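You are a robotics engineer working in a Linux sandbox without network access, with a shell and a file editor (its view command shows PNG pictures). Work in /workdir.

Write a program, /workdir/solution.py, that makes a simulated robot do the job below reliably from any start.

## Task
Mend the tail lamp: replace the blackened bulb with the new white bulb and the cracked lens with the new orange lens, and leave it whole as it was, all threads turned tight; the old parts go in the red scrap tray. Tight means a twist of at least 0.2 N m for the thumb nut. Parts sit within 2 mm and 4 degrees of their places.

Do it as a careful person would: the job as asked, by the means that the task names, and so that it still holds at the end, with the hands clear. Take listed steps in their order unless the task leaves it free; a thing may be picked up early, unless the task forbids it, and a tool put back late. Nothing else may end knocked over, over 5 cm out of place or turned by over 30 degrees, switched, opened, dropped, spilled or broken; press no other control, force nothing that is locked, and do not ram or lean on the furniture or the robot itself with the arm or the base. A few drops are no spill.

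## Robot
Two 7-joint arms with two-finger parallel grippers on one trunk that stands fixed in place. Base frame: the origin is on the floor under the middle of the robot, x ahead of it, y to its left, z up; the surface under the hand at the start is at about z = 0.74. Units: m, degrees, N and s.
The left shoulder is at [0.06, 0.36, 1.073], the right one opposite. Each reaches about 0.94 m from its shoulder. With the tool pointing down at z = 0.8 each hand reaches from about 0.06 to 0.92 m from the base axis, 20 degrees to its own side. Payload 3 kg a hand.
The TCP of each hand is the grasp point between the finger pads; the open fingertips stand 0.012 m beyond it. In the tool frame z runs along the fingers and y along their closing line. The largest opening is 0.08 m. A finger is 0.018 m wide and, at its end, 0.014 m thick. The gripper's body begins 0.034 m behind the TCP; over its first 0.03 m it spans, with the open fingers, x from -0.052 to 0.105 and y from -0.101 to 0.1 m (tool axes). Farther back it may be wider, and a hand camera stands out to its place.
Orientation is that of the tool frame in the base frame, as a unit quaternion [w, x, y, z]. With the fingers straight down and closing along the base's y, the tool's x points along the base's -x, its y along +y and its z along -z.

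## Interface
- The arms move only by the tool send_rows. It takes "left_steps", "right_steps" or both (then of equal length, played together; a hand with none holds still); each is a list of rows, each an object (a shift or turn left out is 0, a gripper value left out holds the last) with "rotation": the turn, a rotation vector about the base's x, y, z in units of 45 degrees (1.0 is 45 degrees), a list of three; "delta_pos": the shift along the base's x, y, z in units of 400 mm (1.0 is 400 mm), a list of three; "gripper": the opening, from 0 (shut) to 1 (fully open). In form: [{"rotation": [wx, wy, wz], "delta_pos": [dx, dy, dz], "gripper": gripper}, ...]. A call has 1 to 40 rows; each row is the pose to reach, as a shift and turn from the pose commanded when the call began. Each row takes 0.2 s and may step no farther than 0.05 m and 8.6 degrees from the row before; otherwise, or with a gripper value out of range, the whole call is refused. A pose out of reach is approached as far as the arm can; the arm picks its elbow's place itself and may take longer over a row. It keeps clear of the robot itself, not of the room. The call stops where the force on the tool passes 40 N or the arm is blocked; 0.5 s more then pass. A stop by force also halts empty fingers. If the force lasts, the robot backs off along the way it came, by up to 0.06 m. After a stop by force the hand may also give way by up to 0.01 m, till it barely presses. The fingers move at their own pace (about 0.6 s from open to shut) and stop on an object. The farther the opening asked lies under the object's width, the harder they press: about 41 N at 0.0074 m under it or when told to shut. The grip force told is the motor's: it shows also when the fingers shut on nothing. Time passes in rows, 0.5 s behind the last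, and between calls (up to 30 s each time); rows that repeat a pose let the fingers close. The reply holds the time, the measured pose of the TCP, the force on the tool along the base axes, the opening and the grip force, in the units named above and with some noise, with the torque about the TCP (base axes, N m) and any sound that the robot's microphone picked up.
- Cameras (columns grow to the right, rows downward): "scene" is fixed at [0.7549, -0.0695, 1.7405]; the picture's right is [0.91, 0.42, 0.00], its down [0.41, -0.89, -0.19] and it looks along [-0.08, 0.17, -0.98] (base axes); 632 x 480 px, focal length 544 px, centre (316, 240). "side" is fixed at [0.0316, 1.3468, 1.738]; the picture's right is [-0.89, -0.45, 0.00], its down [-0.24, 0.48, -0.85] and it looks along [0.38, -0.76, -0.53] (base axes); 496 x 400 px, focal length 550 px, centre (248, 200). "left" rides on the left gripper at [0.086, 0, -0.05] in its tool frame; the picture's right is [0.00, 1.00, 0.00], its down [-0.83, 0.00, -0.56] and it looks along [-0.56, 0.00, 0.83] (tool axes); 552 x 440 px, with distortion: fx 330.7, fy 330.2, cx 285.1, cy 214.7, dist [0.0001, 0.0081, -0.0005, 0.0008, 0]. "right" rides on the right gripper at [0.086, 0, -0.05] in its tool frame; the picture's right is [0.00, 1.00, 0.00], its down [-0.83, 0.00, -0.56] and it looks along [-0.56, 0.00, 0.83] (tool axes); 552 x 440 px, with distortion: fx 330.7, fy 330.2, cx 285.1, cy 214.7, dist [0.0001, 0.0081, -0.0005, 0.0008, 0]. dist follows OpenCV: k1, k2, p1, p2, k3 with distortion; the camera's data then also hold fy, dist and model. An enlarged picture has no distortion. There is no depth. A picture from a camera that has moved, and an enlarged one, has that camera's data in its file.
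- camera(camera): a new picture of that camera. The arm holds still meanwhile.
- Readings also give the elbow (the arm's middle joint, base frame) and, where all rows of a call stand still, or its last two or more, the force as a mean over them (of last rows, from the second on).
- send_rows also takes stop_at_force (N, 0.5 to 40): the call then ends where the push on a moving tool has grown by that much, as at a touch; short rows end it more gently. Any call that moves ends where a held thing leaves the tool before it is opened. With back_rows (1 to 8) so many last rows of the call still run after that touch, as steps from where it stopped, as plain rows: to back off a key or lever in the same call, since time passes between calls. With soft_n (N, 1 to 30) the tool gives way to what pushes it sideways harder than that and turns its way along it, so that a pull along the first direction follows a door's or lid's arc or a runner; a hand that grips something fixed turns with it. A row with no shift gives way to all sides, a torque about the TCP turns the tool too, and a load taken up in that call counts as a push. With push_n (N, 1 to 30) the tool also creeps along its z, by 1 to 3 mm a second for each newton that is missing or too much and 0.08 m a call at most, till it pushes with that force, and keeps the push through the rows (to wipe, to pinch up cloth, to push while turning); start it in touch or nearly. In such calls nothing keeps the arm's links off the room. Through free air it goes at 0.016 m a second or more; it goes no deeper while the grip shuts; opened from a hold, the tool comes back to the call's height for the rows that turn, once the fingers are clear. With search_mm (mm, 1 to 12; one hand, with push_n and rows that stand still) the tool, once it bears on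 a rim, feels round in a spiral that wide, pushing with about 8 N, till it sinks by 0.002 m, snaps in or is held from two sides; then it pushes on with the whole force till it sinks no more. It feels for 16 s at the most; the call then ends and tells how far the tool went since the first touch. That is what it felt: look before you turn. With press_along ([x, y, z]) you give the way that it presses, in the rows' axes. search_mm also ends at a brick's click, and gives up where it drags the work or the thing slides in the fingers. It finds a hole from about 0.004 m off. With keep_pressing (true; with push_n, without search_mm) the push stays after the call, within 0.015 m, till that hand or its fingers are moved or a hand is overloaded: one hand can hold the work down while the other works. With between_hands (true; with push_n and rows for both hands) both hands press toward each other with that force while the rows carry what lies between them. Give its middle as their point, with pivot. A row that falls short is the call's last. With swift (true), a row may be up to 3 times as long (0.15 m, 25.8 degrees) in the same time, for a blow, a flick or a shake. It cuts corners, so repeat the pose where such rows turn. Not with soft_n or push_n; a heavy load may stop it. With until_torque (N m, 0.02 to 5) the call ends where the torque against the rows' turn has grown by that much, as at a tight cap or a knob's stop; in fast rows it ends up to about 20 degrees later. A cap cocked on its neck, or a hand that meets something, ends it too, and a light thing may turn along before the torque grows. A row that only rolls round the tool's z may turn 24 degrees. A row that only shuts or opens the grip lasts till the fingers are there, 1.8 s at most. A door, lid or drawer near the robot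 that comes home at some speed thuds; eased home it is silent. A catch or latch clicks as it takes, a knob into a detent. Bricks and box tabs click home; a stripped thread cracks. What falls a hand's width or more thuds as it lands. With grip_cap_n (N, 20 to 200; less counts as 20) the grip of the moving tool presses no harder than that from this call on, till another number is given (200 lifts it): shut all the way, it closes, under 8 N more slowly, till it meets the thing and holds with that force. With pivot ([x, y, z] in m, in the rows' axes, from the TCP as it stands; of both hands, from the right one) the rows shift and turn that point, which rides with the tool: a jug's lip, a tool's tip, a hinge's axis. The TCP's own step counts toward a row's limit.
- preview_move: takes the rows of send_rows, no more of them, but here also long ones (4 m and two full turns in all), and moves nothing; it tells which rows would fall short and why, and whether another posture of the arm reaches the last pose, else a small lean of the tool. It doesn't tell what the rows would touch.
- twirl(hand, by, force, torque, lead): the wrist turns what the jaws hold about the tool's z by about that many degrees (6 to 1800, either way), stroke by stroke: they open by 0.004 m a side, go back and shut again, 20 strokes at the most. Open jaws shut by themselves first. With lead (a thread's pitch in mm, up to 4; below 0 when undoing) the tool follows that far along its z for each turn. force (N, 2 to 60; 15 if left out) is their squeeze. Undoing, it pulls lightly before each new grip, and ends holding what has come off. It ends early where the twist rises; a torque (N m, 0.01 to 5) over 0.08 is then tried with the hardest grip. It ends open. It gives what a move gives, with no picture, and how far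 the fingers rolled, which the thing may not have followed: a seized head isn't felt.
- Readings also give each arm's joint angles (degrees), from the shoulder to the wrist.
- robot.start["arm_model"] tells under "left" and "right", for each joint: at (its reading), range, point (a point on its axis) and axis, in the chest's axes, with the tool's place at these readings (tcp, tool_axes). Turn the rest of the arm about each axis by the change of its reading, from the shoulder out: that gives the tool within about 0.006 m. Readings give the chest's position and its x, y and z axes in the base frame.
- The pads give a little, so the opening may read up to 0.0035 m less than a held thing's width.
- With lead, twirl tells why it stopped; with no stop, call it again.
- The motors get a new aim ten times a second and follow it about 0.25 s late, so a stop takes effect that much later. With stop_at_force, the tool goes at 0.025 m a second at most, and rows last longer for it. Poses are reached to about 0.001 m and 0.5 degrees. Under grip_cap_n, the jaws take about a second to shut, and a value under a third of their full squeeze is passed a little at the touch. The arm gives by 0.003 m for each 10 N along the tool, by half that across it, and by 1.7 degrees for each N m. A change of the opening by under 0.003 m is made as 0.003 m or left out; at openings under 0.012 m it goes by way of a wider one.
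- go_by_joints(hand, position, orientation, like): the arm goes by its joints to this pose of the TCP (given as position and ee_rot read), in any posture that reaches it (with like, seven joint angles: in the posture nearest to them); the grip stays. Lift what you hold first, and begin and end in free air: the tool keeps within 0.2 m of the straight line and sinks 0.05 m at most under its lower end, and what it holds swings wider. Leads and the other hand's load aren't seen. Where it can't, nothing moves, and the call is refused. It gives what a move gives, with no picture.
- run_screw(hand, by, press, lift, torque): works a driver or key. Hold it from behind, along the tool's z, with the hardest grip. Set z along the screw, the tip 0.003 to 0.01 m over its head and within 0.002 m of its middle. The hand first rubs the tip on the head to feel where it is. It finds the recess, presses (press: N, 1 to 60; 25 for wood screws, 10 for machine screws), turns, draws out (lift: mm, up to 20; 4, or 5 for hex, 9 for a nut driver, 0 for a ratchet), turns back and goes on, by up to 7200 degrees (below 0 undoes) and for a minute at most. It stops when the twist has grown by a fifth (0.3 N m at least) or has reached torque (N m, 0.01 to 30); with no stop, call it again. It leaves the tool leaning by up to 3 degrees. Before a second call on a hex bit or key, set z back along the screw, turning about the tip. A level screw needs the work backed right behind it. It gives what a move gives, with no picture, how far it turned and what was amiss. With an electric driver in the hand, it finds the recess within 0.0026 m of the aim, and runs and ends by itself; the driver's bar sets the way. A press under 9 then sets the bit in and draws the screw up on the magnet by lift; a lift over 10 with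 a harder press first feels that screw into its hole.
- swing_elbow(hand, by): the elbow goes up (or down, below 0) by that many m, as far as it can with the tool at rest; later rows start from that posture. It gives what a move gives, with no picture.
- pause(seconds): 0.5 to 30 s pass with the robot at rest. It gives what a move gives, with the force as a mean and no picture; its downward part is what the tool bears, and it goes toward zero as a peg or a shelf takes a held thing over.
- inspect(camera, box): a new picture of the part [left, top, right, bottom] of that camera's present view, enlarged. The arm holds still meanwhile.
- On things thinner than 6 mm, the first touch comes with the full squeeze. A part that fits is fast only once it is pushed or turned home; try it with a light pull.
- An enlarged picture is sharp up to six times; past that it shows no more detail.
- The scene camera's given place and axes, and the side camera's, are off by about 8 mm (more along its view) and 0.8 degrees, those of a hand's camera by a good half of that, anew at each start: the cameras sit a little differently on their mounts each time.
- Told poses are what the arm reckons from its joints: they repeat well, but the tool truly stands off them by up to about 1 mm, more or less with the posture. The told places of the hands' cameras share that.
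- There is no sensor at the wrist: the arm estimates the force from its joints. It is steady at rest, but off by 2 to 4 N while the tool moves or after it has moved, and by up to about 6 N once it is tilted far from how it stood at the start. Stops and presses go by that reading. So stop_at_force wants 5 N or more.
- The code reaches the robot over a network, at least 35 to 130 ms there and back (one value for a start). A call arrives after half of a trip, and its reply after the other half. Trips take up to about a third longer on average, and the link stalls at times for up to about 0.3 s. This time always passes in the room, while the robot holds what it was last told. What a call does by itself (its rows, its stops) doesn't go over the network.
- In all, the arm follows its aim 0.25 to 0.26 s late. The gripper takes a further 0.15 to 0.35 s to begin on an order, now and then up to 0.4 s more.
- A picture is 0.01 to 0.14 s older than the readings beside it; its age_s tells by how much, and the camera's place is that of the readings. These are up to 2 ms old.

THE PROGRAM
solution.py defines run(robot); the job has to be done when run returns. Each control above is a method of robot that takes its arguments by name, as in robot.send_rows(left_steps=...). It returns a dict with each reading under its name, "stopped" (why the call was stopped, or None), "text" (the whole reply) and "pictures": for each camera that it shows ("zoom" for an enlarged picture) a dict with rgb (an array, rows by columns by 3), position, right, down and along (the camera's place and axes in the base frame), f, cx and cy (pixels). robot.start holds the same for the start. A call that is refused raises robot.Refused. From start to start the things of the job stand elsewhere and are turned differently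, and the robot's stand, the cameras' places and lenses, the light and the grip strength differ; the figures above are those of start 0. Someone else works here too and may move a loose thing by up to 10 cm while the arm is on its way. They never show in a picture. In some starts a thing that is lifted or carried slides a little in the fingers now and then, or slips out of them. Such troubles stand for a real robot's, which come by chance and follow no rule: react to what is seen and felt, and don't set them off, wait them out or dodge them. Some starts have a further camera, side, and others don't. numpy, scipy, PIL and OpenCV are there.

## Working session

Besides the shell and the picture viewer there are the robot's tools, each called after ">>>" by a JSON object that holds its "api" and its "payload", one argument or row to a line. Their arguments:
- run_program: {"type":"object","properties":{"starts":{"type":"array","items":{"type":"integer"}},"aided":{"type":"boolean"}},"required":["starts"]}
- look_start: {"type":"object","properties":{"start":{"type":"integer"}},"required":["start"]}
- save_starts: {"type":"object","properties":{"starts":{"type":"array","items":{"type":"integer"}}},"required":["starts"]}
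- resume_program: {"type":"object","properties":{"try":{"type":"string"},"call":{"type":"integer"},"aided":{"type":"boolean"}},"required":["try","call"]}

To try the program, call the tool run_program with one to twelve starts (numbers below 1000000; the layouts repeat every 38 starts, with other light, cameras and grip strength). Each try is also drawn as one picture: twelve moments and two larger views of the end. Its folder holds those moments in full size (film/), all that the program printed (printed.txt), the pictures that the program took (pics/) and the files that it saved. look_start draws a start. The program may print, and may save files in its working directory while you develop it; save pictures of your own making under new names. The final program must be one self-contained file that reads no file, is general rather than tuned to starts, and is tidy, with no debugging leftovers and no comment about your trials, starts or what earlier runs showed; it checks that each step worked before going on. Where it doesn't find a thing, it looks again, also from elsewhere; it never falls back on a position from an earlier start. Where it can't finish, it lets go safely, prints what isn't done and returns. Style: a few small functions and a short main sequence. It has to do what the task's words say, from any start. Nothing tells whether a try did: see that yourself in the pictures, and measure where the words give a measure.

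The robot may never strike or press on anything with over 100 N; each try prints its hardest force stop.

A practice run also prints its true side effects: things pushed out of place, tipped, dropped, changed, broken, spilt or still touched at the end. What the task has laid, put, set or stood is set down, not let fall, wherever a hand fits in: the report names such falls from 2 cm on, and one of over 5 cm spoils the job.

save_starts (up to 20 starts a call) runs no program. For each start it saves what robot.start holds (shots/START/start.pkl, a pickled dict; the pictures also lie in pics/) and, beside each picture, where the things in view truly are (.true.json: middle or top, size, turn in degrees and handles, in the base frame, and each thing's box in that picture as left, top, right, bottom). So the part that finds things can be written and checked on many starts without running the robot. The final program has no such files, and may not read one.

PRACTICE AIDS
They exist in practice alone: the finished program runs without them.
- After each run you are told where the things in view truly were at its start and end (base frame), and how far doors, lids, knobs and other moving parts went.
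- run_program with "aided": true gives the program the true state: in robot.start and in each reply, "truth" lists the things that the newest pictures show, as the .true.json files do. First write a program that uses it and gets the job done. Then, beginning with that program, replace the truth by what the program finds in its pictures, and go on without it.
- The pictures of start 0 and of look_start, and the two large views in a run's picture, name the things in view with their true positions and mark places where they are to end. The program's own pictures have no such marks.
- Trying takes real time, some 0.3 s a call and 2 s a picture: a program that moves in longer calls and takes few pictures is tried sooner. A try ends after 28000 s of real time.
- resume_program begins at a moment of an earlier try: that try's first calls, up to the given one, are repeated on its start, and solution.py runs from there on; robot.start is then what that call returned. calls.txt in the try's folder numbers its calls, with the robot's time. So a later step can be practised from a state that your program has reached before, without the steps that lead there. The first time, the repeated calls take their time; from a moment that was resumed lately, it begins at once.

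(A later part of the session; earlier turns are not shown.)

```bash
cd /workdir && cat dev/p4.py
```

```text
# ---------------------------------------------------------------- the bench

SURVEY = {"left": [(0.58, 0.45, -20), (0.68, 0.33, -10), (0.56, 0.12, -22)],
          "right": [(0.62, -0.08, -10), (0.58, -0.35, -20)]}
LOW = 0.045
TIP_FROM, TIP_TO = 25.0, -55.0


class Bench:
    """What is known of the things on the table, and how the hands find, take and lay them."""

    def __init__(self, robot):
        readings = dict(robot.start)
        self.hands = self.left, self.right = Hand(robot, "left", readings), Hand(robot, "right", readings)
        self.left.other, self.right.other = self.right, self.left
        self.room, self.reserved = Room(), False
        self.lamp = self.lamp_home = self.work_place = None
        self.tray = Part("scrap tray", [TRAY])
        self.nuts = [Part("thumb nut", [NUT], 0.0242, 0.0145, (x, 0, BEZEL_TOP), "lamp") for x in (-STUD, STUD)]
        self.bezel = Part("bezel", [BEZEL], 0.0565, 0.0138, (0, 0, FACE), "lamp")
        self.old_lens = Part("cracked lens", lens_shapes("tan"), 0.0438, 0.025, (SOCKET, 0, LENS_SEAT), "lamp")
        self.new_lens = Part("new lens", lens_shapes("orange"), 0.0438, 0.025, (SOCKET, 0, LENS_SEAT))
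        self.old_bulb = Part("blackened bulb", bulb_shapes("dark"), 0.024, 0.006, (SOCKET, 0, 0.037), "lamp")
        self.new_bulb = Part("new bulb", bulb_shapes("pale"), 0.024, 0.006, (SOCKET, 0, 0.037))
        self.parts = [*self.nuts, self.bezel, self.old_lens, self.new_lens, self.old_bulb, self.new_bulb]

    def nearer_hand(self, point):
        return self.right if apart(point, self.right.shoulder) < apart(point, self.left.shoulder) + 0.05 else self.left

    def on_lamp(self, x, y=0.0, z=0.0):
        return placed(np.array([x, y, z]), self.lamp)

    def seat_of(self, part):
        return pose_at(self.on_lamp(*part.seat), self.lamp[3])

    def lamp_solids(self):
        """The lamp as it should look now, its round parts first."""
        closed = self.bezel.place == "lamp"
        dome = [(0.023, BEZEL_TOP) if closed else (0.022, FACE)] + [(r, z + LENS_SEAT) for r, z in LENS_DOME]
        lenses = [0, -SOCKET] + [SOCKET] * ("lamp" in (self.old_lens.place, self.new_lens.place))
        solids = [(lathe(dome, x), 3) for x in lenses]
        for nut in self.nuts:
            stud = lathe([(0.0028, BEZEL_TOP if closed else FACE), (0.0028, 0.052)], nut.seat[0])
            solids.append((NUT.solids[0][0] + nut.seat if nut.place == "lamp" else stud, 3))
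        if closed:
            solids.append((BEZEL.solids[0][0] + FACE * UP, 1))
        else:
            solids += [(ring(0.0268, FACE, x), 1) for x in (SOCKET, 0, -SOCKET)]
            if len(lenses) == 2 and "lamp" in (self.old_bulb.place, self.new_bulb.place):
                solids.append((GLOBE + self.new_bulb.seat, 3))
        return solids + [(slab(0.248, 0.064, 0.01, FACE), 0)]

    def heights(self, *ignored):
        """The height of everything on the table but the ignored things, grown by a margin."""
        room = self.room
        things = [(part, part.outline(), part.shape.points[:, 2].max() + part.shape.rest)
                  for part in [self.tray, *self.parts] if part.pose is not None and part.place in ("table", "tray")]
        things += [] if self.lamp is None else [("lamp", placed(LAMP_FOOT, self.lamp), LENS_TOP)]
        known = np.any([room.under(points, 0.012) for _, points, _ in things], 0) if things else np.False_
        heights = np.maximum(LOW * (room.past_edge(0.005) & ~room.bare & ~known), room.leaflet(known))
        for thing, points, height in things:
            if thing not in ignored:
                heights[room.under(points)] = max(height, 0.02)
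                if thing is self.tray:
                    heights[room.under(placed(frame(0.14, 0.1, 0), thing.pose))] = 0.0
        return ndimage.maximum_filter(heights, 3)

    # ------------------------------------------------------------ getting about

    def travel(self, hand, point, yaw, lean=0.0, opening=None):
        """Goes to a pose or just above it, rising only as far as what lies on the way demands."""
        hand.other.retire()
        if hand.askew > 70 and hand.load is None:
            hand.retire()
        points = np.vstack([hand_points(max(hand.opening, opening or 0)), *hand.load_solids(1.0)])
        heights = np.maximum(ndimage.maximum_filter(self.heights(), 5), LOW - 0.008)
        way = hand.way(point, yaw, lean, 0.03)
        lifts = [self.room.depths(heights, attitude(*row[3:]).apply(points) + row[:3]).max() + 0.008 for row in way]
        high = way + np.outer(ndimage.maximum_filter1d(np.maximum(lifts, 0), 3), [0, 0, 1, 0, 0])
        hand.follow(subdivided(np.vstack([way[0], high]), 0.045), opening)

    def cramp(self, hand, tcps, stance, points, heights):
        """How ill a stance suits each of these places: by reach, by what it would hit and by what is near."""
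        body = tcps[:, None] + attitude(*stance).apply(points)
        return (0.3 * hand.strain(tcps, *stance) + 20 * self.room.overlap(heights, body)
                + 0.15 * np.tanh(4 * self.room.overlap(ndimage.maximum_filter(heights, 9), body)))

    def plan(self, hand, spots, stances, opening, heights, costs=0.0):
        """Of these spots and stances (best first), the pair that is in reach and leaves the hand most room."""
        points = np.vstack([hand_points(opening), *(solid[::3] for solid in hand.load_solids(1.0))])
        tcps = [spots + hand.over_spot(attitude(*stance)) for stance in stances]
        totals = costs + np.array([self.cramp(hand, tcps[rank], stance, points, heights) + 0.01 * rank
                                   for rank, stance in enumerate(stances)])
        if totals.min() > 4:
            raise Trouble(f"the {hand.name} hand finds no room or doesn't reach")
        rank, spot = np.unravel_index(totals.argmin(), totals.shape)
        return tcps[rank][spot], *stances[rank]

    # ------------------------------------------------------------ looking

    def look(self, hand):
        view = View(hand, hand.picture())
        self.room.note([view])
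        return view

    def look_round(self):
        views = []
        for hand in self.hands:
            for x, y, lean in SURVEY[hand.name]:
                self.travel(hand, np.array([x, y, 1.12]), 0.0, lean, 0.08)
                views.append(self.look(hand))
        return views

    def look_down(self, hand, point, yaw, height=0.92):
        self.travel(hand, hand.within_reach(at(point[:3] - 0.055 * unit(yaw), height)), yaw, opening=0.08)
        return self.look(hand)

    def find_lamp(self, views, near=None):
        pose = find(views, LAMP, near, 0.16)
        if pose is None:
            raise Trouble("the lamp isn't to be seen")
        self.lamp = fit(views, self.lamp_solids(), pose, [0.008, 0.008, 0, 4, 0, 0])[0]

    def track(self, view):
        """Refines the lamp's pose; tells whether it was where it had been."""
        pose, _, matched = fit([view], self.lamp_solids(), self.lamp, [0.003, 0.003, 0, 1.5, 0, 0])
        if matched > 0.55:
            self.lamp = pose
        return matched > 0.55

    def see_lamp(self, hand):
        for wide in (False, True, True):
            view = self.look_down(hand, self.lamp, hand.along(self.lamp))
            if self.track(view):
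                return view
            try:
                self.find_lamp(*((self.look_round(), None) if wide else ([view], self.lamp)))
            except Trouble:
                continue
        raise Trouble("the lamp doesn't look as it should")

    def calibrate(self, hand, others):
        """Finds how the hand's camera truly sits, from four sides of the lamp."""
        point = hand.within_reach(at(self.lamp, 0.92), 0.74)
        point[0] = min(point[0], 0.74)
        views = []
        for angle in (80, 0, -82, -164):
            self.travel(hand, point, hand.bearing(point) + angle * hand.side, opening=0.08)
            views.append(View(hand, hand.picture()))
        solids, mount_slack = self.lamp_solids(), [0.004] * 3 + [0.5] * 3
        pose, hand.mount, _ = fit(views, solids[:5], self.lamp, [0.008, 0.008, 0, 3, 0, 0], mount_slack,
                                  (24, 20, 16, 12, 8, 5, 3))
        pose, hand.mount, matched = fit(views + [view for view in others if view.hand is hand], solids, pose,
                                        [0.005, 0.005, 0, 3, 0, 0], mount_slack)
        if matched < 0.65:
            hand.mount = np.zeros(6)
            raise Trouble(f"the {hand.name} camera's pictures don't agree")
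        self.lamp = pose
        return views

    def look_near(self, hand, part):
        """Looks for a part round the place where it was last; returns the picture that shows it, or None."""
        for angle in (0, -80 * hand.side):
            view = self.look_down(hand, part.pose, hand.bearing(part.pose) + angle, 0.95)
            if measure([view], part, part.pose, 0.02) or measure([view], part, part.pose, 0.2):
                return view
        return None

    def locate(self, hand, part):
        """Finds a part on the table: near its last place, or else from all over."""
        if part.pose is not None and (view := self.look_near(hand, part)):
            return view
        for far_view in self.look_round():
            if measure([far_view], part) and (view := self.look_near(hand, part)):
                return view
        raise Trouble(f"the {part.name} isn't to be seen")

    def observe(self, hand, part):
        """A close look at a part; tells whether it lies where it was thought to."""
        view, before = self.look(hand), part.pose
        if part.place == "lamp":
            if not self.track(view):
                self.see_lamp(hand)
            part.pose = self.seat_of(part)
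        elif not (measure([view], part, before, 0.015) or measure([view], part, before)):
            self.locate(hand, part)
            return False
        return in_place(part.pose, before, 0.006, 8 if part.shape.period else 360)

    # ------------------------------------------------------------ taking and laying

    def grips(self, hand, part):
        """The stances in which a part may be gripped, best first."""
        work, out = hand.along(self.lamp), hand.bearing(part.pose)
        if part.place == "lamp":
            return [(work, 0.0)]
        if part is self.bezel:
            return [(part.pose[3], 0.0), (part.pose[3] + 180, 0.0)]
        leaning = [(out + 180 + hand.side * angle, -lean) for lean in (15, 26, 36, 45) for angle in (0, 20, 40, -20)]
        if part.lying:
            across = [(part.pose[3] + angle, 0.0) for angle in (0, 180, 25, -25, 155, -155)]
            return [(part.pose[3], TIP_FROM)] + across + leaning
        return [(work + angle, 0.0) for angle in (0, 20, -20, 40, -40, 60, -60, 90, -90, 120, 150, 180)] + leaning

    def reach_for(self, hand, part, stances=None, above=0.0):
        """Brings the open fingers round a part, following it if it has been moved; returns the stance."""
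        if part.place == "lamp":
            part.pose = self.seat_of(part)
        elif part.place == "lost" or part.pose is None:
            self.locate(hand, part)
        opening = min(0.078, part.width + 0.018)
        for _ in range(4):
            heights = self.heights(part, "lamp" if part.place == "lamp" else None)
            choices = stances or self.grips(hand, part)
            point, yaw, lean = self.plan(hand, part.pose[None, :3] + (part.grip + above) * UP, choices, opening, heights,
                                         np.array([[0.4 * (lean != TIP_FROM)] for _, lean in choices]))
            if part.lying and abs(np.sin(np.radians(yaw - part.pose[3]))) > 0.2:
                opening = 0.075
            self.travel(hand, point + 0.05 * UP, yaw, lean * (lean != TIP_FROM), opening)
            turned = yaw - part.pose[3]
            if self.observe(hand, part) and apart(hand.pos, point) < 0.01:
                point = part.pose[:3] + (part.grip + above) * UP
                yaw = part.pose[3] + turned if part.shape.period else yaw
                self.lower(hand, point, yaw, lean, part.name)
                return yaw, lean
        raise Trouble(f"the {part.name} doesn't stay in one place")

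    @staticmethod
    def lower(hand, point, yaw, lean, name):
        hand.settle(at(point, hand.pos[2]), yaw, lean)
        if hand.go(point + 0.002 * UP, yaw, lean, step=0.01, stop_at_force=8) or apart(hand.pos, point) > 0.004:
            raise Trouble(f"the hand met something on its way to the {name}")
        hand.go(point, yaw, lean)

    def pick(self, hand, part):
        stance = self.reach_for(hand, part)
        seated = part.place == "lamp"
        hand.clasp(part.name, part.width, 200 if part is self.bezel else 28, 0.022 if part.lying else 0.003)
        if seated and hand.shift(0.02 * UP, 0.004, stop_at_force=8)["stopped"]:
            raise Trouble(f"the {part.name} doesn't come off")
        part.pose[2] += 0.02 * seated
        hand.carry(part, stance)
        hand.shift(0.025 * UP)

    def set_down(self, hand, spots, stances, heights, costs=0.0):
        part = hand.load
        point, yaw, lean = self.plan(hand, spots, stances, min(0.08, hand.opening + 0.016), heights, costs)
        self.travel(hand, point + 0.02 * UP, yaw, lean)
        if not hand.go(point + 0.008 * UP, yaw, lean, step=0.01, stop_at_force=6):
            hand.touch_down(0.02)
        if hand.pos[2] > point[2] + 0.014:
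            self.room.bare &= ~self.room.under(point[None], 0.04)
            raise Trouble(f"something is in the way of the {part.name}")
        part.pose = pose_at(at(hand.pos + hand.rot.apply(hand.hang), spots[0, 2] + part.shape.rest),
                            part.pose[3] + yaw - hand.load_stance[0])
        part.place = "table"
        hand.let_go()
        hand.back_off()

    def park(self, hand):
        """Lays the load on a free spot near by; a lying bulb is stood up, or else laid so that it can be."""
        part, (held_yaw, lean) = hand.load, hand.load_stance
        heights = np.maximum(self.heights(), LOW * self.reserved)
        reach = np.linalg.norm((self.room.cells - hand.shoulder)[..., :2], axis=2)
        inside = ndimage.minimum_filter(self.room.bare, 11) & (reach > 0.36) & (reach < 0.73)
        spots, reach = (cells[::3, ::3][inside[::3, ::3]] for cells in (self.room.cells, reach))
        costs = 0.5 * np.linalg.norm((spots - hand.pos)[:, :2], axis=1) + np.maximum(reach - 0.64, 0)
        yaws = (held_yaw if lean else hand.along(self.lamp)) + np.array([0, 25, -25, 50, -50, 80])
        if part.lying and lean == TIP_FROM:
            yaws, lean = -15 - 30 * np.arange(7), TIP_TO
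        elif part.lying:
            yaws = held_yaw + 30 * np.array([0, 1, -1, 2, -2, 3, -3, 4, -4, 5, -5, 6])
            costs = costs + [self.cramp(hand, spots + 0.015 * UP, (part.pose[3] + yaw - held_yaw, TIP_FROM),
                                        hand_points(0.06), heights) for yaw in yaws]
        elif part is self.bezel:
            heights = np.maximum(heights, 0.02 * ~self.room.past_edge(0.01))
        self.set_down(hand, spots, [(yaw, lean) for yaw in yaws], heights, costs)
        if lean == TIP_TO:
            part.shape, part.pose[2] = part.shapes[0], TABLE + part.shapes[0].rest

    def fetch(self, part):
        """Takes a part upright in the left hand; what lies far off or on its side is first set down well."""
        for _ in range(4):
            self.pick(self.left, part)
            if not part.lying and self.left.load_stance[1] == 0:
                return
            self.park(self.left)
        raise Trouble(f"the {part.name} can't be taken upright")

    def offer(self, part, entry):
        """Lowers a part to its seat till it touches; returns how far over the seat it stands."""
        hand = self.left
        self.see_lamp(hand)
        self.fetch(part)
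        yaw = hand.along(self.lamp)
        hang = attitude(yaw).apply(hand.hang)
        self.travel(hand, self.on_lamp(*part.seat) + 0.07 * (part is self.bezel) * unit(yaw - 90) - hang + 0.03 * UP, yaw)
        if not self.track(self.look(hand)):
            raise Trouble("the lamp has been moved")
        point = self.on_lamp(*part.seat) - hang
        self.travel(hand, point + 0.03 * UP, yaw)
        hand.settle(at(point, hand.pos[2]), yaw)
        if not hand.go(point + (entry + 0.005) * UP, yaw, step=0.01, stop_at_force=6):
            hand.settle(point + (entry + 0.005) * UP, yaw)
            hand.touch_down(entry + 0.009)
        if hand.pos[2] - point[2] > entry - 0.0035:
            hand.send([(np.zeros(3), np.zeros(3), None)] * 3, push_n=8, search_mm=4)
        return hand.pos[2] - point[2]

    def release(self, part):
        part.place, part.shape = "lamp", part.shapes[0]
        self.left.let_go()
        self.left.back_off()

    def feel_seated(self, part):
        """Touches the top of a part in the lamp, to be sure that it is there and all the way down."""
        hand, seat = self.left, self.seat_of(part)
        top = at(seat, placed(part.shape.points, seat)[:, 2].max() + FINGERTIP)
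        hand.grip(0.0, grip_cap_n=20)
        hand.settle(at(top, hand.pos[2]), hand.along(self.lamp))
        hand.go(top + 0.016 * UP, hand.along(self.lamp))
        hand.touch_down(0.024)
        over = hand.pos[2] - top[2]
        hand.shift(0.03 * UP)
        if over < -0.005:
            part.place, part.pose = "lost", pose_at(at(seat, TABLE))
        if not -0.005 < over < 0.0022:
            raise Trouble(f"the {part.name} doesn't sit in its place")

    def recover(self):
        """Frees both hands (a load is laid down, anything else is let go) and looks for what has fallen."""
        for hand in reversed(self.hands):
            if hand.load is None:
                hand.let_go()
            if hand.pos[2] < 0.87:
                hand.back_off()
        for hand in self.hands:
            if hand.load:
                self.park(hand)
        for part in self.parts:
            if part.place == "lost":
                with suppress(Trouble):
                    self.locate(self.nearer_hand(part.pose), part)
```

```bash
cd /workdir && cat dev/p5.py dev/dbg.py; cat mk.sh res.sh tmp/ed.py tmp/lg.sh
```

```text
# ---------------------------------------------------------------- the steps

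STROKE, STROKE_LEAD, THREAD = 80.0, 0.00022, 0.006
LAMP_GRIP = 0.0315


def survey(bench):
    views = bench.look_round()
    bench.find_lamp([view for view in views if view.hand is bench.left])
    for hand in reversed(bench.hands):
        views += bench.calibrate(hand, views)
    bench.room.note(views, afresh=True)
    for hand, part in ((bench.right, bench.tray), (bench.left, bench.new_lens), (bench.left, bench.new_bulb)):
        if not any(measure([view for view in views if view.hand is seer], part) for seer in (hand, hand.other)):
            bench.locate(hand, part)


def work_pose(bench):
    """The nearest pose of the lamp, by a free way, at which both hands can work on it."""
    room, lamp = bench.room, bench.lamp
    heights = np.maximum(bench.heights("lamp", bench.new_lens, bench.new_bulb), LOW * ~room.past_edge(0.01))
    heights[room.under(placed(LAMP_FOOT, lamp), 0.008)] = 0.0
    roomy, leaflet = ndimage.maximum_filter(heights, 7), ndimage.distance_transform_edt(heights < 0.06) * room.CELL
    shifts = grid(0.015 * np.arange(-18, 9), 0.015 * np.arange(-16, 17), [0.0])
    best, goal = 3.0, None
    for yaw in [lamp[3], *range(-114, -65, 8)]:
        turned, centres = wrap(yaw - lamp[3]), lamp[:3] + shifts
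        moved = np.linalg.norm(shifts, axis=1) + 0.001 * abs(turned)
        costs = moved + 0.03 * (moved > 0) + 2 * (abs(wrap(yaw + 90)) > 27)
        for stage in np.linspace(0.125, 1, 8):
            foot = lamp[:3] + stage * shifts[:, None] + turn(lamp[3] + stage * turned).apply(LAMP_FOOT)
            costs += 20 * room.overlap(heights, foot)
        costs += 0.3 * room.overlap(roomy, foot) * (moved > 0)
        for x in (-STUD, STUD):
            nuts = centres + x * unit(yaw) + 0.05 * UP
            costs += bench.left.strain(nuts, yaw) + 10 * np.maximum(0.135 - leaflet[room.index(nuts)], 0)
        costs += 0.5 * bench.right.strain(centres + SOCKET * unit(yaw) + 0.05 * UP, yaw + 180)
        if costs.min() < best:
            best, goal = costs.min(), pose_at(centres[costs.argmin()], yaw)
    if goal is None:
        raise Trouble("there is no room to work on the lamp")
    return goal


def slide_lamp(bench, goal):
    """Takes the lamp by its sides and slides it over the table."""
    hand, offsets = bench.left, np.array([0.0, -0.03, 0.03, -0.06, 0.06, -0.085])
    bench.see_lamp(hand)
    yaw, grips = hand.along(bench.lamp), grid(offsets, [0.0], [LAMP_GRIP])
    end_yaw, heights = yaw + wrap(goal[3] - bench.lamp[3]), bench.heights("lamp")
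    at_end = placed(grips, goal)[:, None] + attitude(end_yaw).apply(hand_points(0.08))
    costs = abs(offsets) + 0.3 * hand.strain(placed(grips, goal), end_yaw) + 10 * bench.room.overlap(heights, at_end)
    point, _, _ = bench.plan(hand, placed(grips, bench.lamp), [(yaw, 0.0)], 0.08, heights, costs)
    grip = turn(-bench.lamp[3]).apply(point - bench.lamp[:3])
    bench.travel(hand, point + 0.06 * UP, yaw, opening=0.08)
    if not bench.track(bench.look(hand)):
        raise Trouble("the lamp has been moved")
    bench.lower(hand, placed(grip, bench.lamp), hand.along(bench.lamp), 0.0, "lamp")
    hand.clasp("lamp", 0.064, 200, 0.005)
    hand.go(placed(grip, goal), end_yaw, step=0.005, stop_at_force=18)
    bench.lamp = pose_at(hand.pos - turn(goal[3] + hand.stance[0] - end_yaw).apply(grip), goal[3] + hand.stance[0] - end_yaw)
    bench.lamp[2] = TABLE
    hand.let_go()
    hand.back_off(0.06)
    bench.see_lamp(hand)
    if not in_place(bench.lamp, goal):
        raise Trouble("the lamp didn't slide all the way")


def swept(bench, goal, margin):
    return bench.room.under(np.vstack([placed(LAMP_FOOT, pose) for pose in (bench.lamp, goal)]), margin)


def draw_lamp_near(bench):
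    goal = work_pose(bench)
    if not in_place(bench.lamp, goal):
        bench.lamp_home = bench.lamp.copy() if bench.lamp_home is None else bench.lamp_home
        bench.reserved = swept(bench, goal, 0.025)
        for part in (bench.new_lens, bench.new_bulb):
            if part.place == "lost" or part.place == "table" and bench.reserved[bench.room.index(part.outline())].any():
                bench.pick(bench.left, part)
                bench.park(bench.left)
        slide_lamp(bench, goal)
    bench.reserved, bench.work_place = False, bench.lamp.copy()


def strokes(hand, count, way, shut=0.021):
    """Turns a nut by short strokes, which keep the fingers off the lens beside it; way 1 undoes it."""
    rows = []
    for done in range(count):
        before, after = (way * STROKE_LEAD * k * UP for k in (done, done + 1))
        turns = [way * angle * UP for angle in np.linspace(0, STROKE, 5)]
        rows += [(before, turns[0], shut)] + [(after, spin, shut) for spin in turns[1:]]
        rows += [(after, spin, 0.032) for spin in reversed(turns)]
    hand.send(rows, grip_cap_n=200)


def unscrew(bench, nut):
    hand = bench.left
    if nut.place != "lamp":
        return
    bench.see_lamp(hand)
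    yaw, _ = bench.reach_for(hand, nut)
    hand.grip(0.032)
    hand.settle(nut.pose[:3] + nut.grip * UP, yaw - STROKE / 2)
    strokes(hand, 4, 1, shut=0.017)
    for _ in range(7):
        strokes(hand, 4, 1)
    for _ in range(6):
        point = nut.pose[:3] + (nut.grip + THREAD) * UP
        hand.settle(point, yaw)
        hand.clasp(nut.name, nut.width, 28)
        before = hand.push
        hand.shift(0.004 * UP, 0.002, hold=2)
        if hand.pos[2] > point[2] + 0.003 and hand.push > before - 4:
            nut.pose[2] += THREAD + hand.pos[2] - point[2]
            hand.carry(nut, (yaw, 0.0))
            hand.shift(0.02 * UP, 0.01)
            return bench.park(hand)
        hand.go(point, yaw)
        hand.grip(0.032)
        hand.settle(point, yaw - STROKE / 2)
        strokes(hand, 4, 1)
    raise Trouble("the thumb nut doesn't come off")


def take_off_bezel(bench):
    if bench.bezel.place == "lamp":
        bench.see_lamp(bench.left)
        bench.pick(bench.left, bench.bezel)
        bench.park(bench.left)


def in_tray(bench, hand, part):
    """Looks into the tray for the part, and notes where it lies there."""
    tray, looks = bench.tray, Shape(part.shape.round_marks[:1], [], least=0.6, rest=0.02 * (part is bench.old_bulb))
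    spot = find([bench.locate(hand, tray)], looks, tray.pose, 0.09, TABLE + TRAY_FLOOR)
    if spot is None or (abs(turn(-tray.pose[3]).apply(spot[:3] - tray.pose[:3]))[:2] > [0.08, 0.06]).any():
        return False
    part.place, part.pose = "tray", spot
    return True


def scrap(bench, part):
    tray, hand = bench.tray, bench.nearer_hand(bench.tray.pose)
    if part.place in ("lost", "tray") and in_tray(bench, hand, part):
        return
    bench.locate(hand, tray)
    if part.place == "lamp":
        bench.see_lamp(hand)
    elif apart(part.pose, hand.shoulder) > 0.8:
        bench.pick(hand.other, part)
        bench.park(hand.other)
    bench.pick(hand, part)
    offsets = grid(np.linspace(-0.045, 0.045, 13), np.linspace(-0.024, 0.024, 7), [TRAY_FLOOR])
    out, lean = hand.bearing(tray.pose), hand.load_stance[1]
    stances = [(tray.pose[3] + angle, lean) for angle in (0, 180, 90, -90)] + [(out, 10), (out, 18)]
    bench.set_down(hand, placed(offsets, tray.pose), stances, bench.heights(), abs(abs(offsets[:, 0]) - 0.035))
    if not in_tray(bench, hand, part):
        part.place = "lost"
        raise Trouble(f"the {part.name} isn't in the tray")


def loosen_bulb(bench):
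    """The left hand pulls the old bulb out of its catch while the right hand holds the lamp down."""
    left, right, bulb = bench.left, bench.right, bench.old_bulb
    if left.askew > 30:
        left.retire()
    view = bench.see_lamp(left)
    if share([view], "dark", placed(disc(0.009, 0.0) + bulb.seat, bench.lamp)) < 0.4:
        raise Trouble("the bulb under the cracked lens isn't the blackened one")
    yaw, lean = bench.reach_for(left, bulb, [(bench.lamp[3], 22.0)], above=0.002)
    left.clasp(bulb.name, bulb.width, 35)
    start = left.pos
    right.go(bench.on_lamp(0.14, 0, 0.17), yaw + 180, 22, opening=0.0, grip_cap_n=30)
    right.go(bench.on_lamp(0.003, 0, LENS_TOP + 0.026), yaw + 180, 22, step=0.02, stop_at_force=10)
    if not right.touch_down(0.02) or abs(right.pos[2] - TABLE - LENS_TOP - 0.0145) > 0.004:
        raise Trouble("the right hand doesn't rest on the lamp")
    right.press(24, 0.003)
    before = left.push
    for _ in range(8):
        heard = left.shift(0.002 * UP, hold=1).get("heard")
        free = bool(heard) or (left.pos[2] > start[2] + 0.005 and left.push > before - 4)
        if free:
            break
    left.go(start + 0.003 * free * UP, yaw, lean)
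    left.let_go()
    right.shift(0.025 * UP, 0.008)
    right.go(bench.on_lamp(0.14, 0, 0.17), yaw + 180, 22)
    left.back_off()
    if not free:
        raise Trouble("the blackened bulb doesn't come out")


def fit_bulb(bench):
    hand, bulb = bench.left, bench.new_bulb
    hand.heard = ""
    if bench.offer(bulb, 0.016) > 0.005:
        raise Trouble("the new bulb doesn't find its socket")
    hand.shift(hand.press(28, 0.0015) * 0.0004 * UP)
    if "snap" not in hand.heard:
        raise Trouble("the new bulb doesn't snap home")
    bench.release(bulb)


def fit_lens(bench):
    if bench.offer(bench.new_lens, 0.006) > 0.0025:
        raise Trouble("the new lens doesn't go into its seat")
    bench.release(bench.new_lens)
    bench.feel_seated(bench.new_lens)


def fit_bezel(bench):
    if bench.offer(bench.bezel, 0.024) > 0.0025:
        raise Trouble("the bezel doesn't go down over the studs")
    bench.release(bench.bezel)


def tighten(hand, point, yaw):
    """One slow stroke with the hardest grip; tells whether the twist rose at once."""
    hand.settle(point, yaw + STROKE / 2)
    hand.clasp("thumb nut", 0.0242, 200)
    rows = [(np.zeros(3), -angle * UP, None) for angle in np.linspace(5, STROKE, 16)]
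    stopped = hand.send(rows, until_torque=0.36)["stopped"]
    turned = wrap(yaw + STROKE / 2 - hand.stance[0])
    hand.grip(0.032)
    return "torque" in (stopped or "") and turned < 30


def screw_on(bench, nut):
    hand = bench.left
    unscrew(bench, nut)
    if bench.offer(nut, 0.014) > THREAD + 0.003:
        raise Trouble("the thumb nut doesn't find its stud")
    nut.place, hand.load = "lamp", None
    point, yaw = at(hand.pos, TABLE + BEZEL_TOP + nut.grip), hand.along(bench.lamp)
    hand.grip(0.032)
    hand.settle(point + THREAD * UP, yaw + STROKE / 2)
    for _ in range(6):
        strokes(hand, 4, -1)
    tight = any(tighten(hand, point, yaw) and tighten(hand, point, yaw) for _ in range(16))
    hand.settle(point, yaw)
    hand.back_off()
    bench.feel_seated(nut)
    if not tight:
        raise Trouble("the thumb nut doesn't get tight")


def put_lamp_back(bench):
    bench.work_place, home = None, bench.lamp_home
    if home is not None and not (swept(bench, home, 0.0) & bench.room.under(bench.tray.outline())).any():
        slide_lamp(bench, home)


def attempt(bench, step, *arguments):
    """Does a step, starting it afresh after trouble; tells whether it got done."""
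    for _ in range(5):
        try:
            if bench.work_place is not None and not in_place(bench.lamp, bench.work_place, 0.03, 12):
                draw_lamp_near(bench)
            step(bench, *arguments)
            return True
        except Trouble as trouble:
            print(f"{step.__name__}: {trouble}")
        for _ in range(3):
            try:
                bench.recover()
                break
            except Trouble as trouble:
                print(f"recovering: {trouble}")
    return False


def run(robot):
    bench = Bench(robot)
    steps = [(survey,), (draw_lamp_near,), *((unscrew, nut) for nut in bench.nuts), (take_off_bezel,),
             (scrap, bench.old_lens), (loosen_bulb,), (scrap, bench.old_bulb),
             (fit_bulb,), (fit_lens,), (fit_bezel,),
             *((screw_on, nut) for nut in bench.nuts), (put_lamp_back,)]
    while steps and attempt(bench, *steps[0]):
        steps.pop(0)
    for hand in bench.hands:
        attempt(bench, lambda _: hand.retire())
    print("Not done: " + ", ".join(step[0].__name__ for step in steps) if steps else "The tail lamp is mended.")


# ================================================================ development logging
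import sys as _sys, time as _time, pickle as _pickle
np.set_printoptions(precision=4, suppress=True, linewidth=220)
_S = {'truth': {}, 'pic': 0, 'bench': None, 'n': 0}
def _t(): return '%6.1f' % _S['bench'].left.readings['time']
def _truth(reply):
    for t in reply.get('truth') or []:
        if 'centre' in t:
            k = t['name']
            if 'nut' in k:
                _S['truth'].setdefault('nuts', []); _S['truth']['nuts'] = [x for x in reply['truth'] if 'nut' in x['name'] and 'centre' in x]
            else: _S['truth'][k] = t
_send = Hand.send
def send(self, rows, **o):
    who = _sys._getframe(1); names = []
    while who and len(names) < 4: names.append(who.f_code.co_name); who = who.f_back
    names = [n for n in names if n not in ('follow', 'send')][:3]
    try:
        r = _send(self, rows, **o); return r
    finally:
        r = self.readings
        st = (r.get('stopped') or '')
        if st or o or names[0] not in ('go', 'travel') or 'short' in r['text']:
            print(_t(), '#%d' % _S['n'], self.name[0], '<'.join(names), self.pos, np.round(self.stance, 1), 'F', r[self.name + '_force'], 'Tz', r[self.name + '_ft_torque'][2], 'w', self.opening, 'j3 %d' % r[self.name + '_joint angles'][2],
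              st[:70], [l for l in r['text'].split('\n') if l.startswith(('heard', 'the left tool went')) or 'short' in l] or '')
Hand.send = send
_picture = Hand.picture
def picture(self):
    r = self.robot.camera(camera=self.name); _truth(r)
    _S.setdefault('log', []).append(dict(n=_S['n'], hand=self.name, pos=self.pos, quat=self.rot.as_quat(), w=self.opening, mount=self.mount.copy(), gain=self.gain, truth=r.get('truth'),
        lamp=_S['bench'].lamp, places=[(p.place, p.pose, p.lying) for p in _S['bench'].parts], load=None if self.load is None else (_S['bench'].parts.index(self.load), self.hang, self.load_turn.as_quat())))
    _pickle.dump(_S['log'], open('log.pkl', 'wb'))
    if self.load is not None:
        ts = [t for t in r.get('truth') or [] if t['name'] == _TN.get(self.load.name, self.load.name) and 'centre' in t]
        if ts:
            t = min(ts, key=lambda t: np.linalg.norm(t['centre'] - self.pos))
            print(_t(), '   held', self.load.name, 'true offset', np.round(1000 * self.rot.inv().apply(t['centre'] - self.pos), 1), 'hang', np.round(self.hang * 1000, 1), 'yaw', t['yaw'], round(self.stance[0]), 'tilt', t['tilt'])
    return r['pictures'][self.name]
Hand.picture = picture
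_fit = fit
def fit(views, solids, pose, slack, *a, **k):
    out = _fit(views, solids, pose, slack, *a, **k)
    fr = _sys._getframe(1)
    if fr.f_code.co_name == 'best_fit': return out
    return _note(fr, pose, out, a)
_best = best_fit
def best_fit(views, solids, pose, slack):
    out = _best(views, solids, pose, slack); _note(_sys._getframe(1), pose, (out[0], None, out[1]), ()); return out
_TN = {'lamp': 'tail lamp body', 'new lens': 'orange lens', 'new bulb': 'white bulb', 'bezel': 'chrome bezel', 'scrap tray': 'red scrap tray'}
def _note(fr, pose, out, a):
    who = fr.f_code.co_name
    part = fr.f_locals.get('part'); name = part.name if part else 'lamp'
    tn = {'lamp': 'tail lamp body', 'new lens': 'orange lens', 'new bulb': 'white bulb', 'bezel': 'chrome bezel', 'scrap tray': 'red scrap tray'}.get(name, name)
    t = _S['truth'].get(tn)
    if 'nut' in tn and _S['truth'].get('nuts'): t = min(_S['truth']['nuts'], key=lambda t: apart(t['centre'], out[0]))
    print(_t(), '#%d' % _S['n'], '   fit', who, name, out[0][:3], np.round(out[0][3:], 1), 'm %.2f' % out[2], 'moved', np.round((out[0] - pose)[:3] * 1000, 1),
          ('ERR', np.round((out[0][:2] - t['centre'][:2]) * 1000, 1).tolist(), t['centre'][2], t['yaw'], t['tilt']) if t else '', out[1] if a else '')
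    return out
_init = Bench.__init__
class _Counted:
    def __init__(s, robot): s._r = robot; s.start = dict(robot.start); s.Refused = robot.Refused
    def __getattr__(s, k):
        f = getattr(s._r, k)
        def g(**o):
            _S['calls'] += 1; r = f(**o); _S['n'] = _S['calls']
            if k == 'go_by_joints': print(_t(), '#%d' % _S['n'], 'by joints', o['hand'], _S['bench'].left.readings[o['hand'] + '_joint angles'], '->', r[o['hand'] + '_joint angles'], r['stopped'])
            return r
        return g
_S['calls'] = 0
def init(self, robot):
    robot = _Counted(robot)
    if 'resume' in _S:
        _S['calls'] = _S['resume_call']; robot.start = robot.pause(seconds=0.5)
    _init(self, robot); _S['bench'] = self
    if 'resume' in _S:
        s = _pickle.loads(_S['resume']); _S['skip'] = s['step']
        self.room.bare = np.unpackbits(s['room'])[:self.room.bare.size].reshape(self.room.SIZE).astype(bool); self.lamp, self.lamp_home = s['lamp'], s['home']; self.work_place = s['lamp'].copy() if s['step'] > 1 else None
        for p, (place, pose, lying) in zip(self.parts + [self.tray], s['parts']): p.place, p.pose, p.shape = place, pose, p.shapes[int(lying)]
        for h, (gain, mount) in zip(self.hands, s['hands']): h.gain, h.mount = gain, mount
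Bench.__init__ = init
_attempt = attempt
def attempt(bench, step, *a):
    print('=====', _t(), '#%d' % _S['n'], step.__name__, [getattr(x, 'name', x) for x in a])
    n = _S['n'] = _S['calls']
    robots = [h.robot for h in bench.hands]
    state = dict(room=np.packbits(bench.room.bare), lamp=bench.lamp, home=bench.lamp_home, parts=[(p.place, p.pose, p.lying) for p in bench.parts + [bench.tray]],
                 hands=[(h.gain, h.mount) for h in bench.hands], step=_S.get('step', 0))
    _pickle.dump(state, open('state_%02d_%d.pkl' % (state['step'], n), 'wb'))
    _S['step'] = state['step'] + 1
    if _S['step'] > _S.get('last', 99) + 1 and step.__name__ != '<lambda>': return False
    if _S['step'] <= _S.get('skip', 0): return True
    return _attempt(bench, step, *a)
_plan = Bench.plan
def plan(self, hand, spots, stances, opening, heights, costs=0.0):
    im = np.uint8(np.clip(heights * 2500, 0, 255))[::-1, ::-1]
    try:
        r = _plan(self, hand, spots, stances, opening, heights, costs); print(_t(), '   plan', _sys._getframe(1).f_code.co_name, r[0], round(r[1], 1), r[2]); return r
    except Trouble:
        cv2.imwrite('heights%d.png' % _S['n'], im); raise
Bench.plan = plan
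_wp = work_pose
def work_pose(bench):
    cv2.imwrite('heights.png', np.uint8(np.clip(bench.heights() * 2500, 0, 255))[::-1, ::-1])
    g = _wp(bench); print('   work pose', bench.lamp, '->', g); return g
#!/bin/sh
cd /workdir; cat dev/p1.py dev/p2.py dev/p3.py dev/p4.py dev/p5.py $* > solution.py && python3 -c "import ast;ast.parse(open('solution.py').read())" && wc -l solution.py
#!/bin/sh
# res.sh RUN STEP [LAST]
cd /workdir; f=$(ls runs/$1/state_$(printf %02d $2)_*.pkl | tail -1); n=$(basename $f .pkl | cut -d_ -f3)
python3 -c "
print('_S[\"resume\"] =',repr(open('$f','rb').read())); print('_S[\"resume_call\"] =',$n); print('_S[\"last\"] =',${3:-99})" > tmp/res.py
./mk.sh dev/dbg.py tmp/res.py; echo "resume $1 at call $n"
p1,p2,p3,p4,p5,dbg=['/workdir/dev/%s.py'%k for k in ('p1','p2','p3','p4','p5','dbg')]
def sub(f,a,b):
    s=open(f).read(); assert s.count(a)==1,(f,s.count(a),a); open(f,'w').write(s.replace(a,b))
def between(f,a,b,new):
    s=open(f).read(); i=s.index(a); j=s.index(b,i) if b else len(s); open(f,'w').write(s[:i]+new+s[j:])
#!/bin/sh
# lg.sh RUN FROM TO : compact log between two patterns
sed -n "/$2/,/$3/p" /workdir/runs/$1/printed.txt | sed 's/  */ /g; s/stopped in row/STOP/; s/the force on the tool changed by as muc.*/touch/' | cut -c1-${4:-190}
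```

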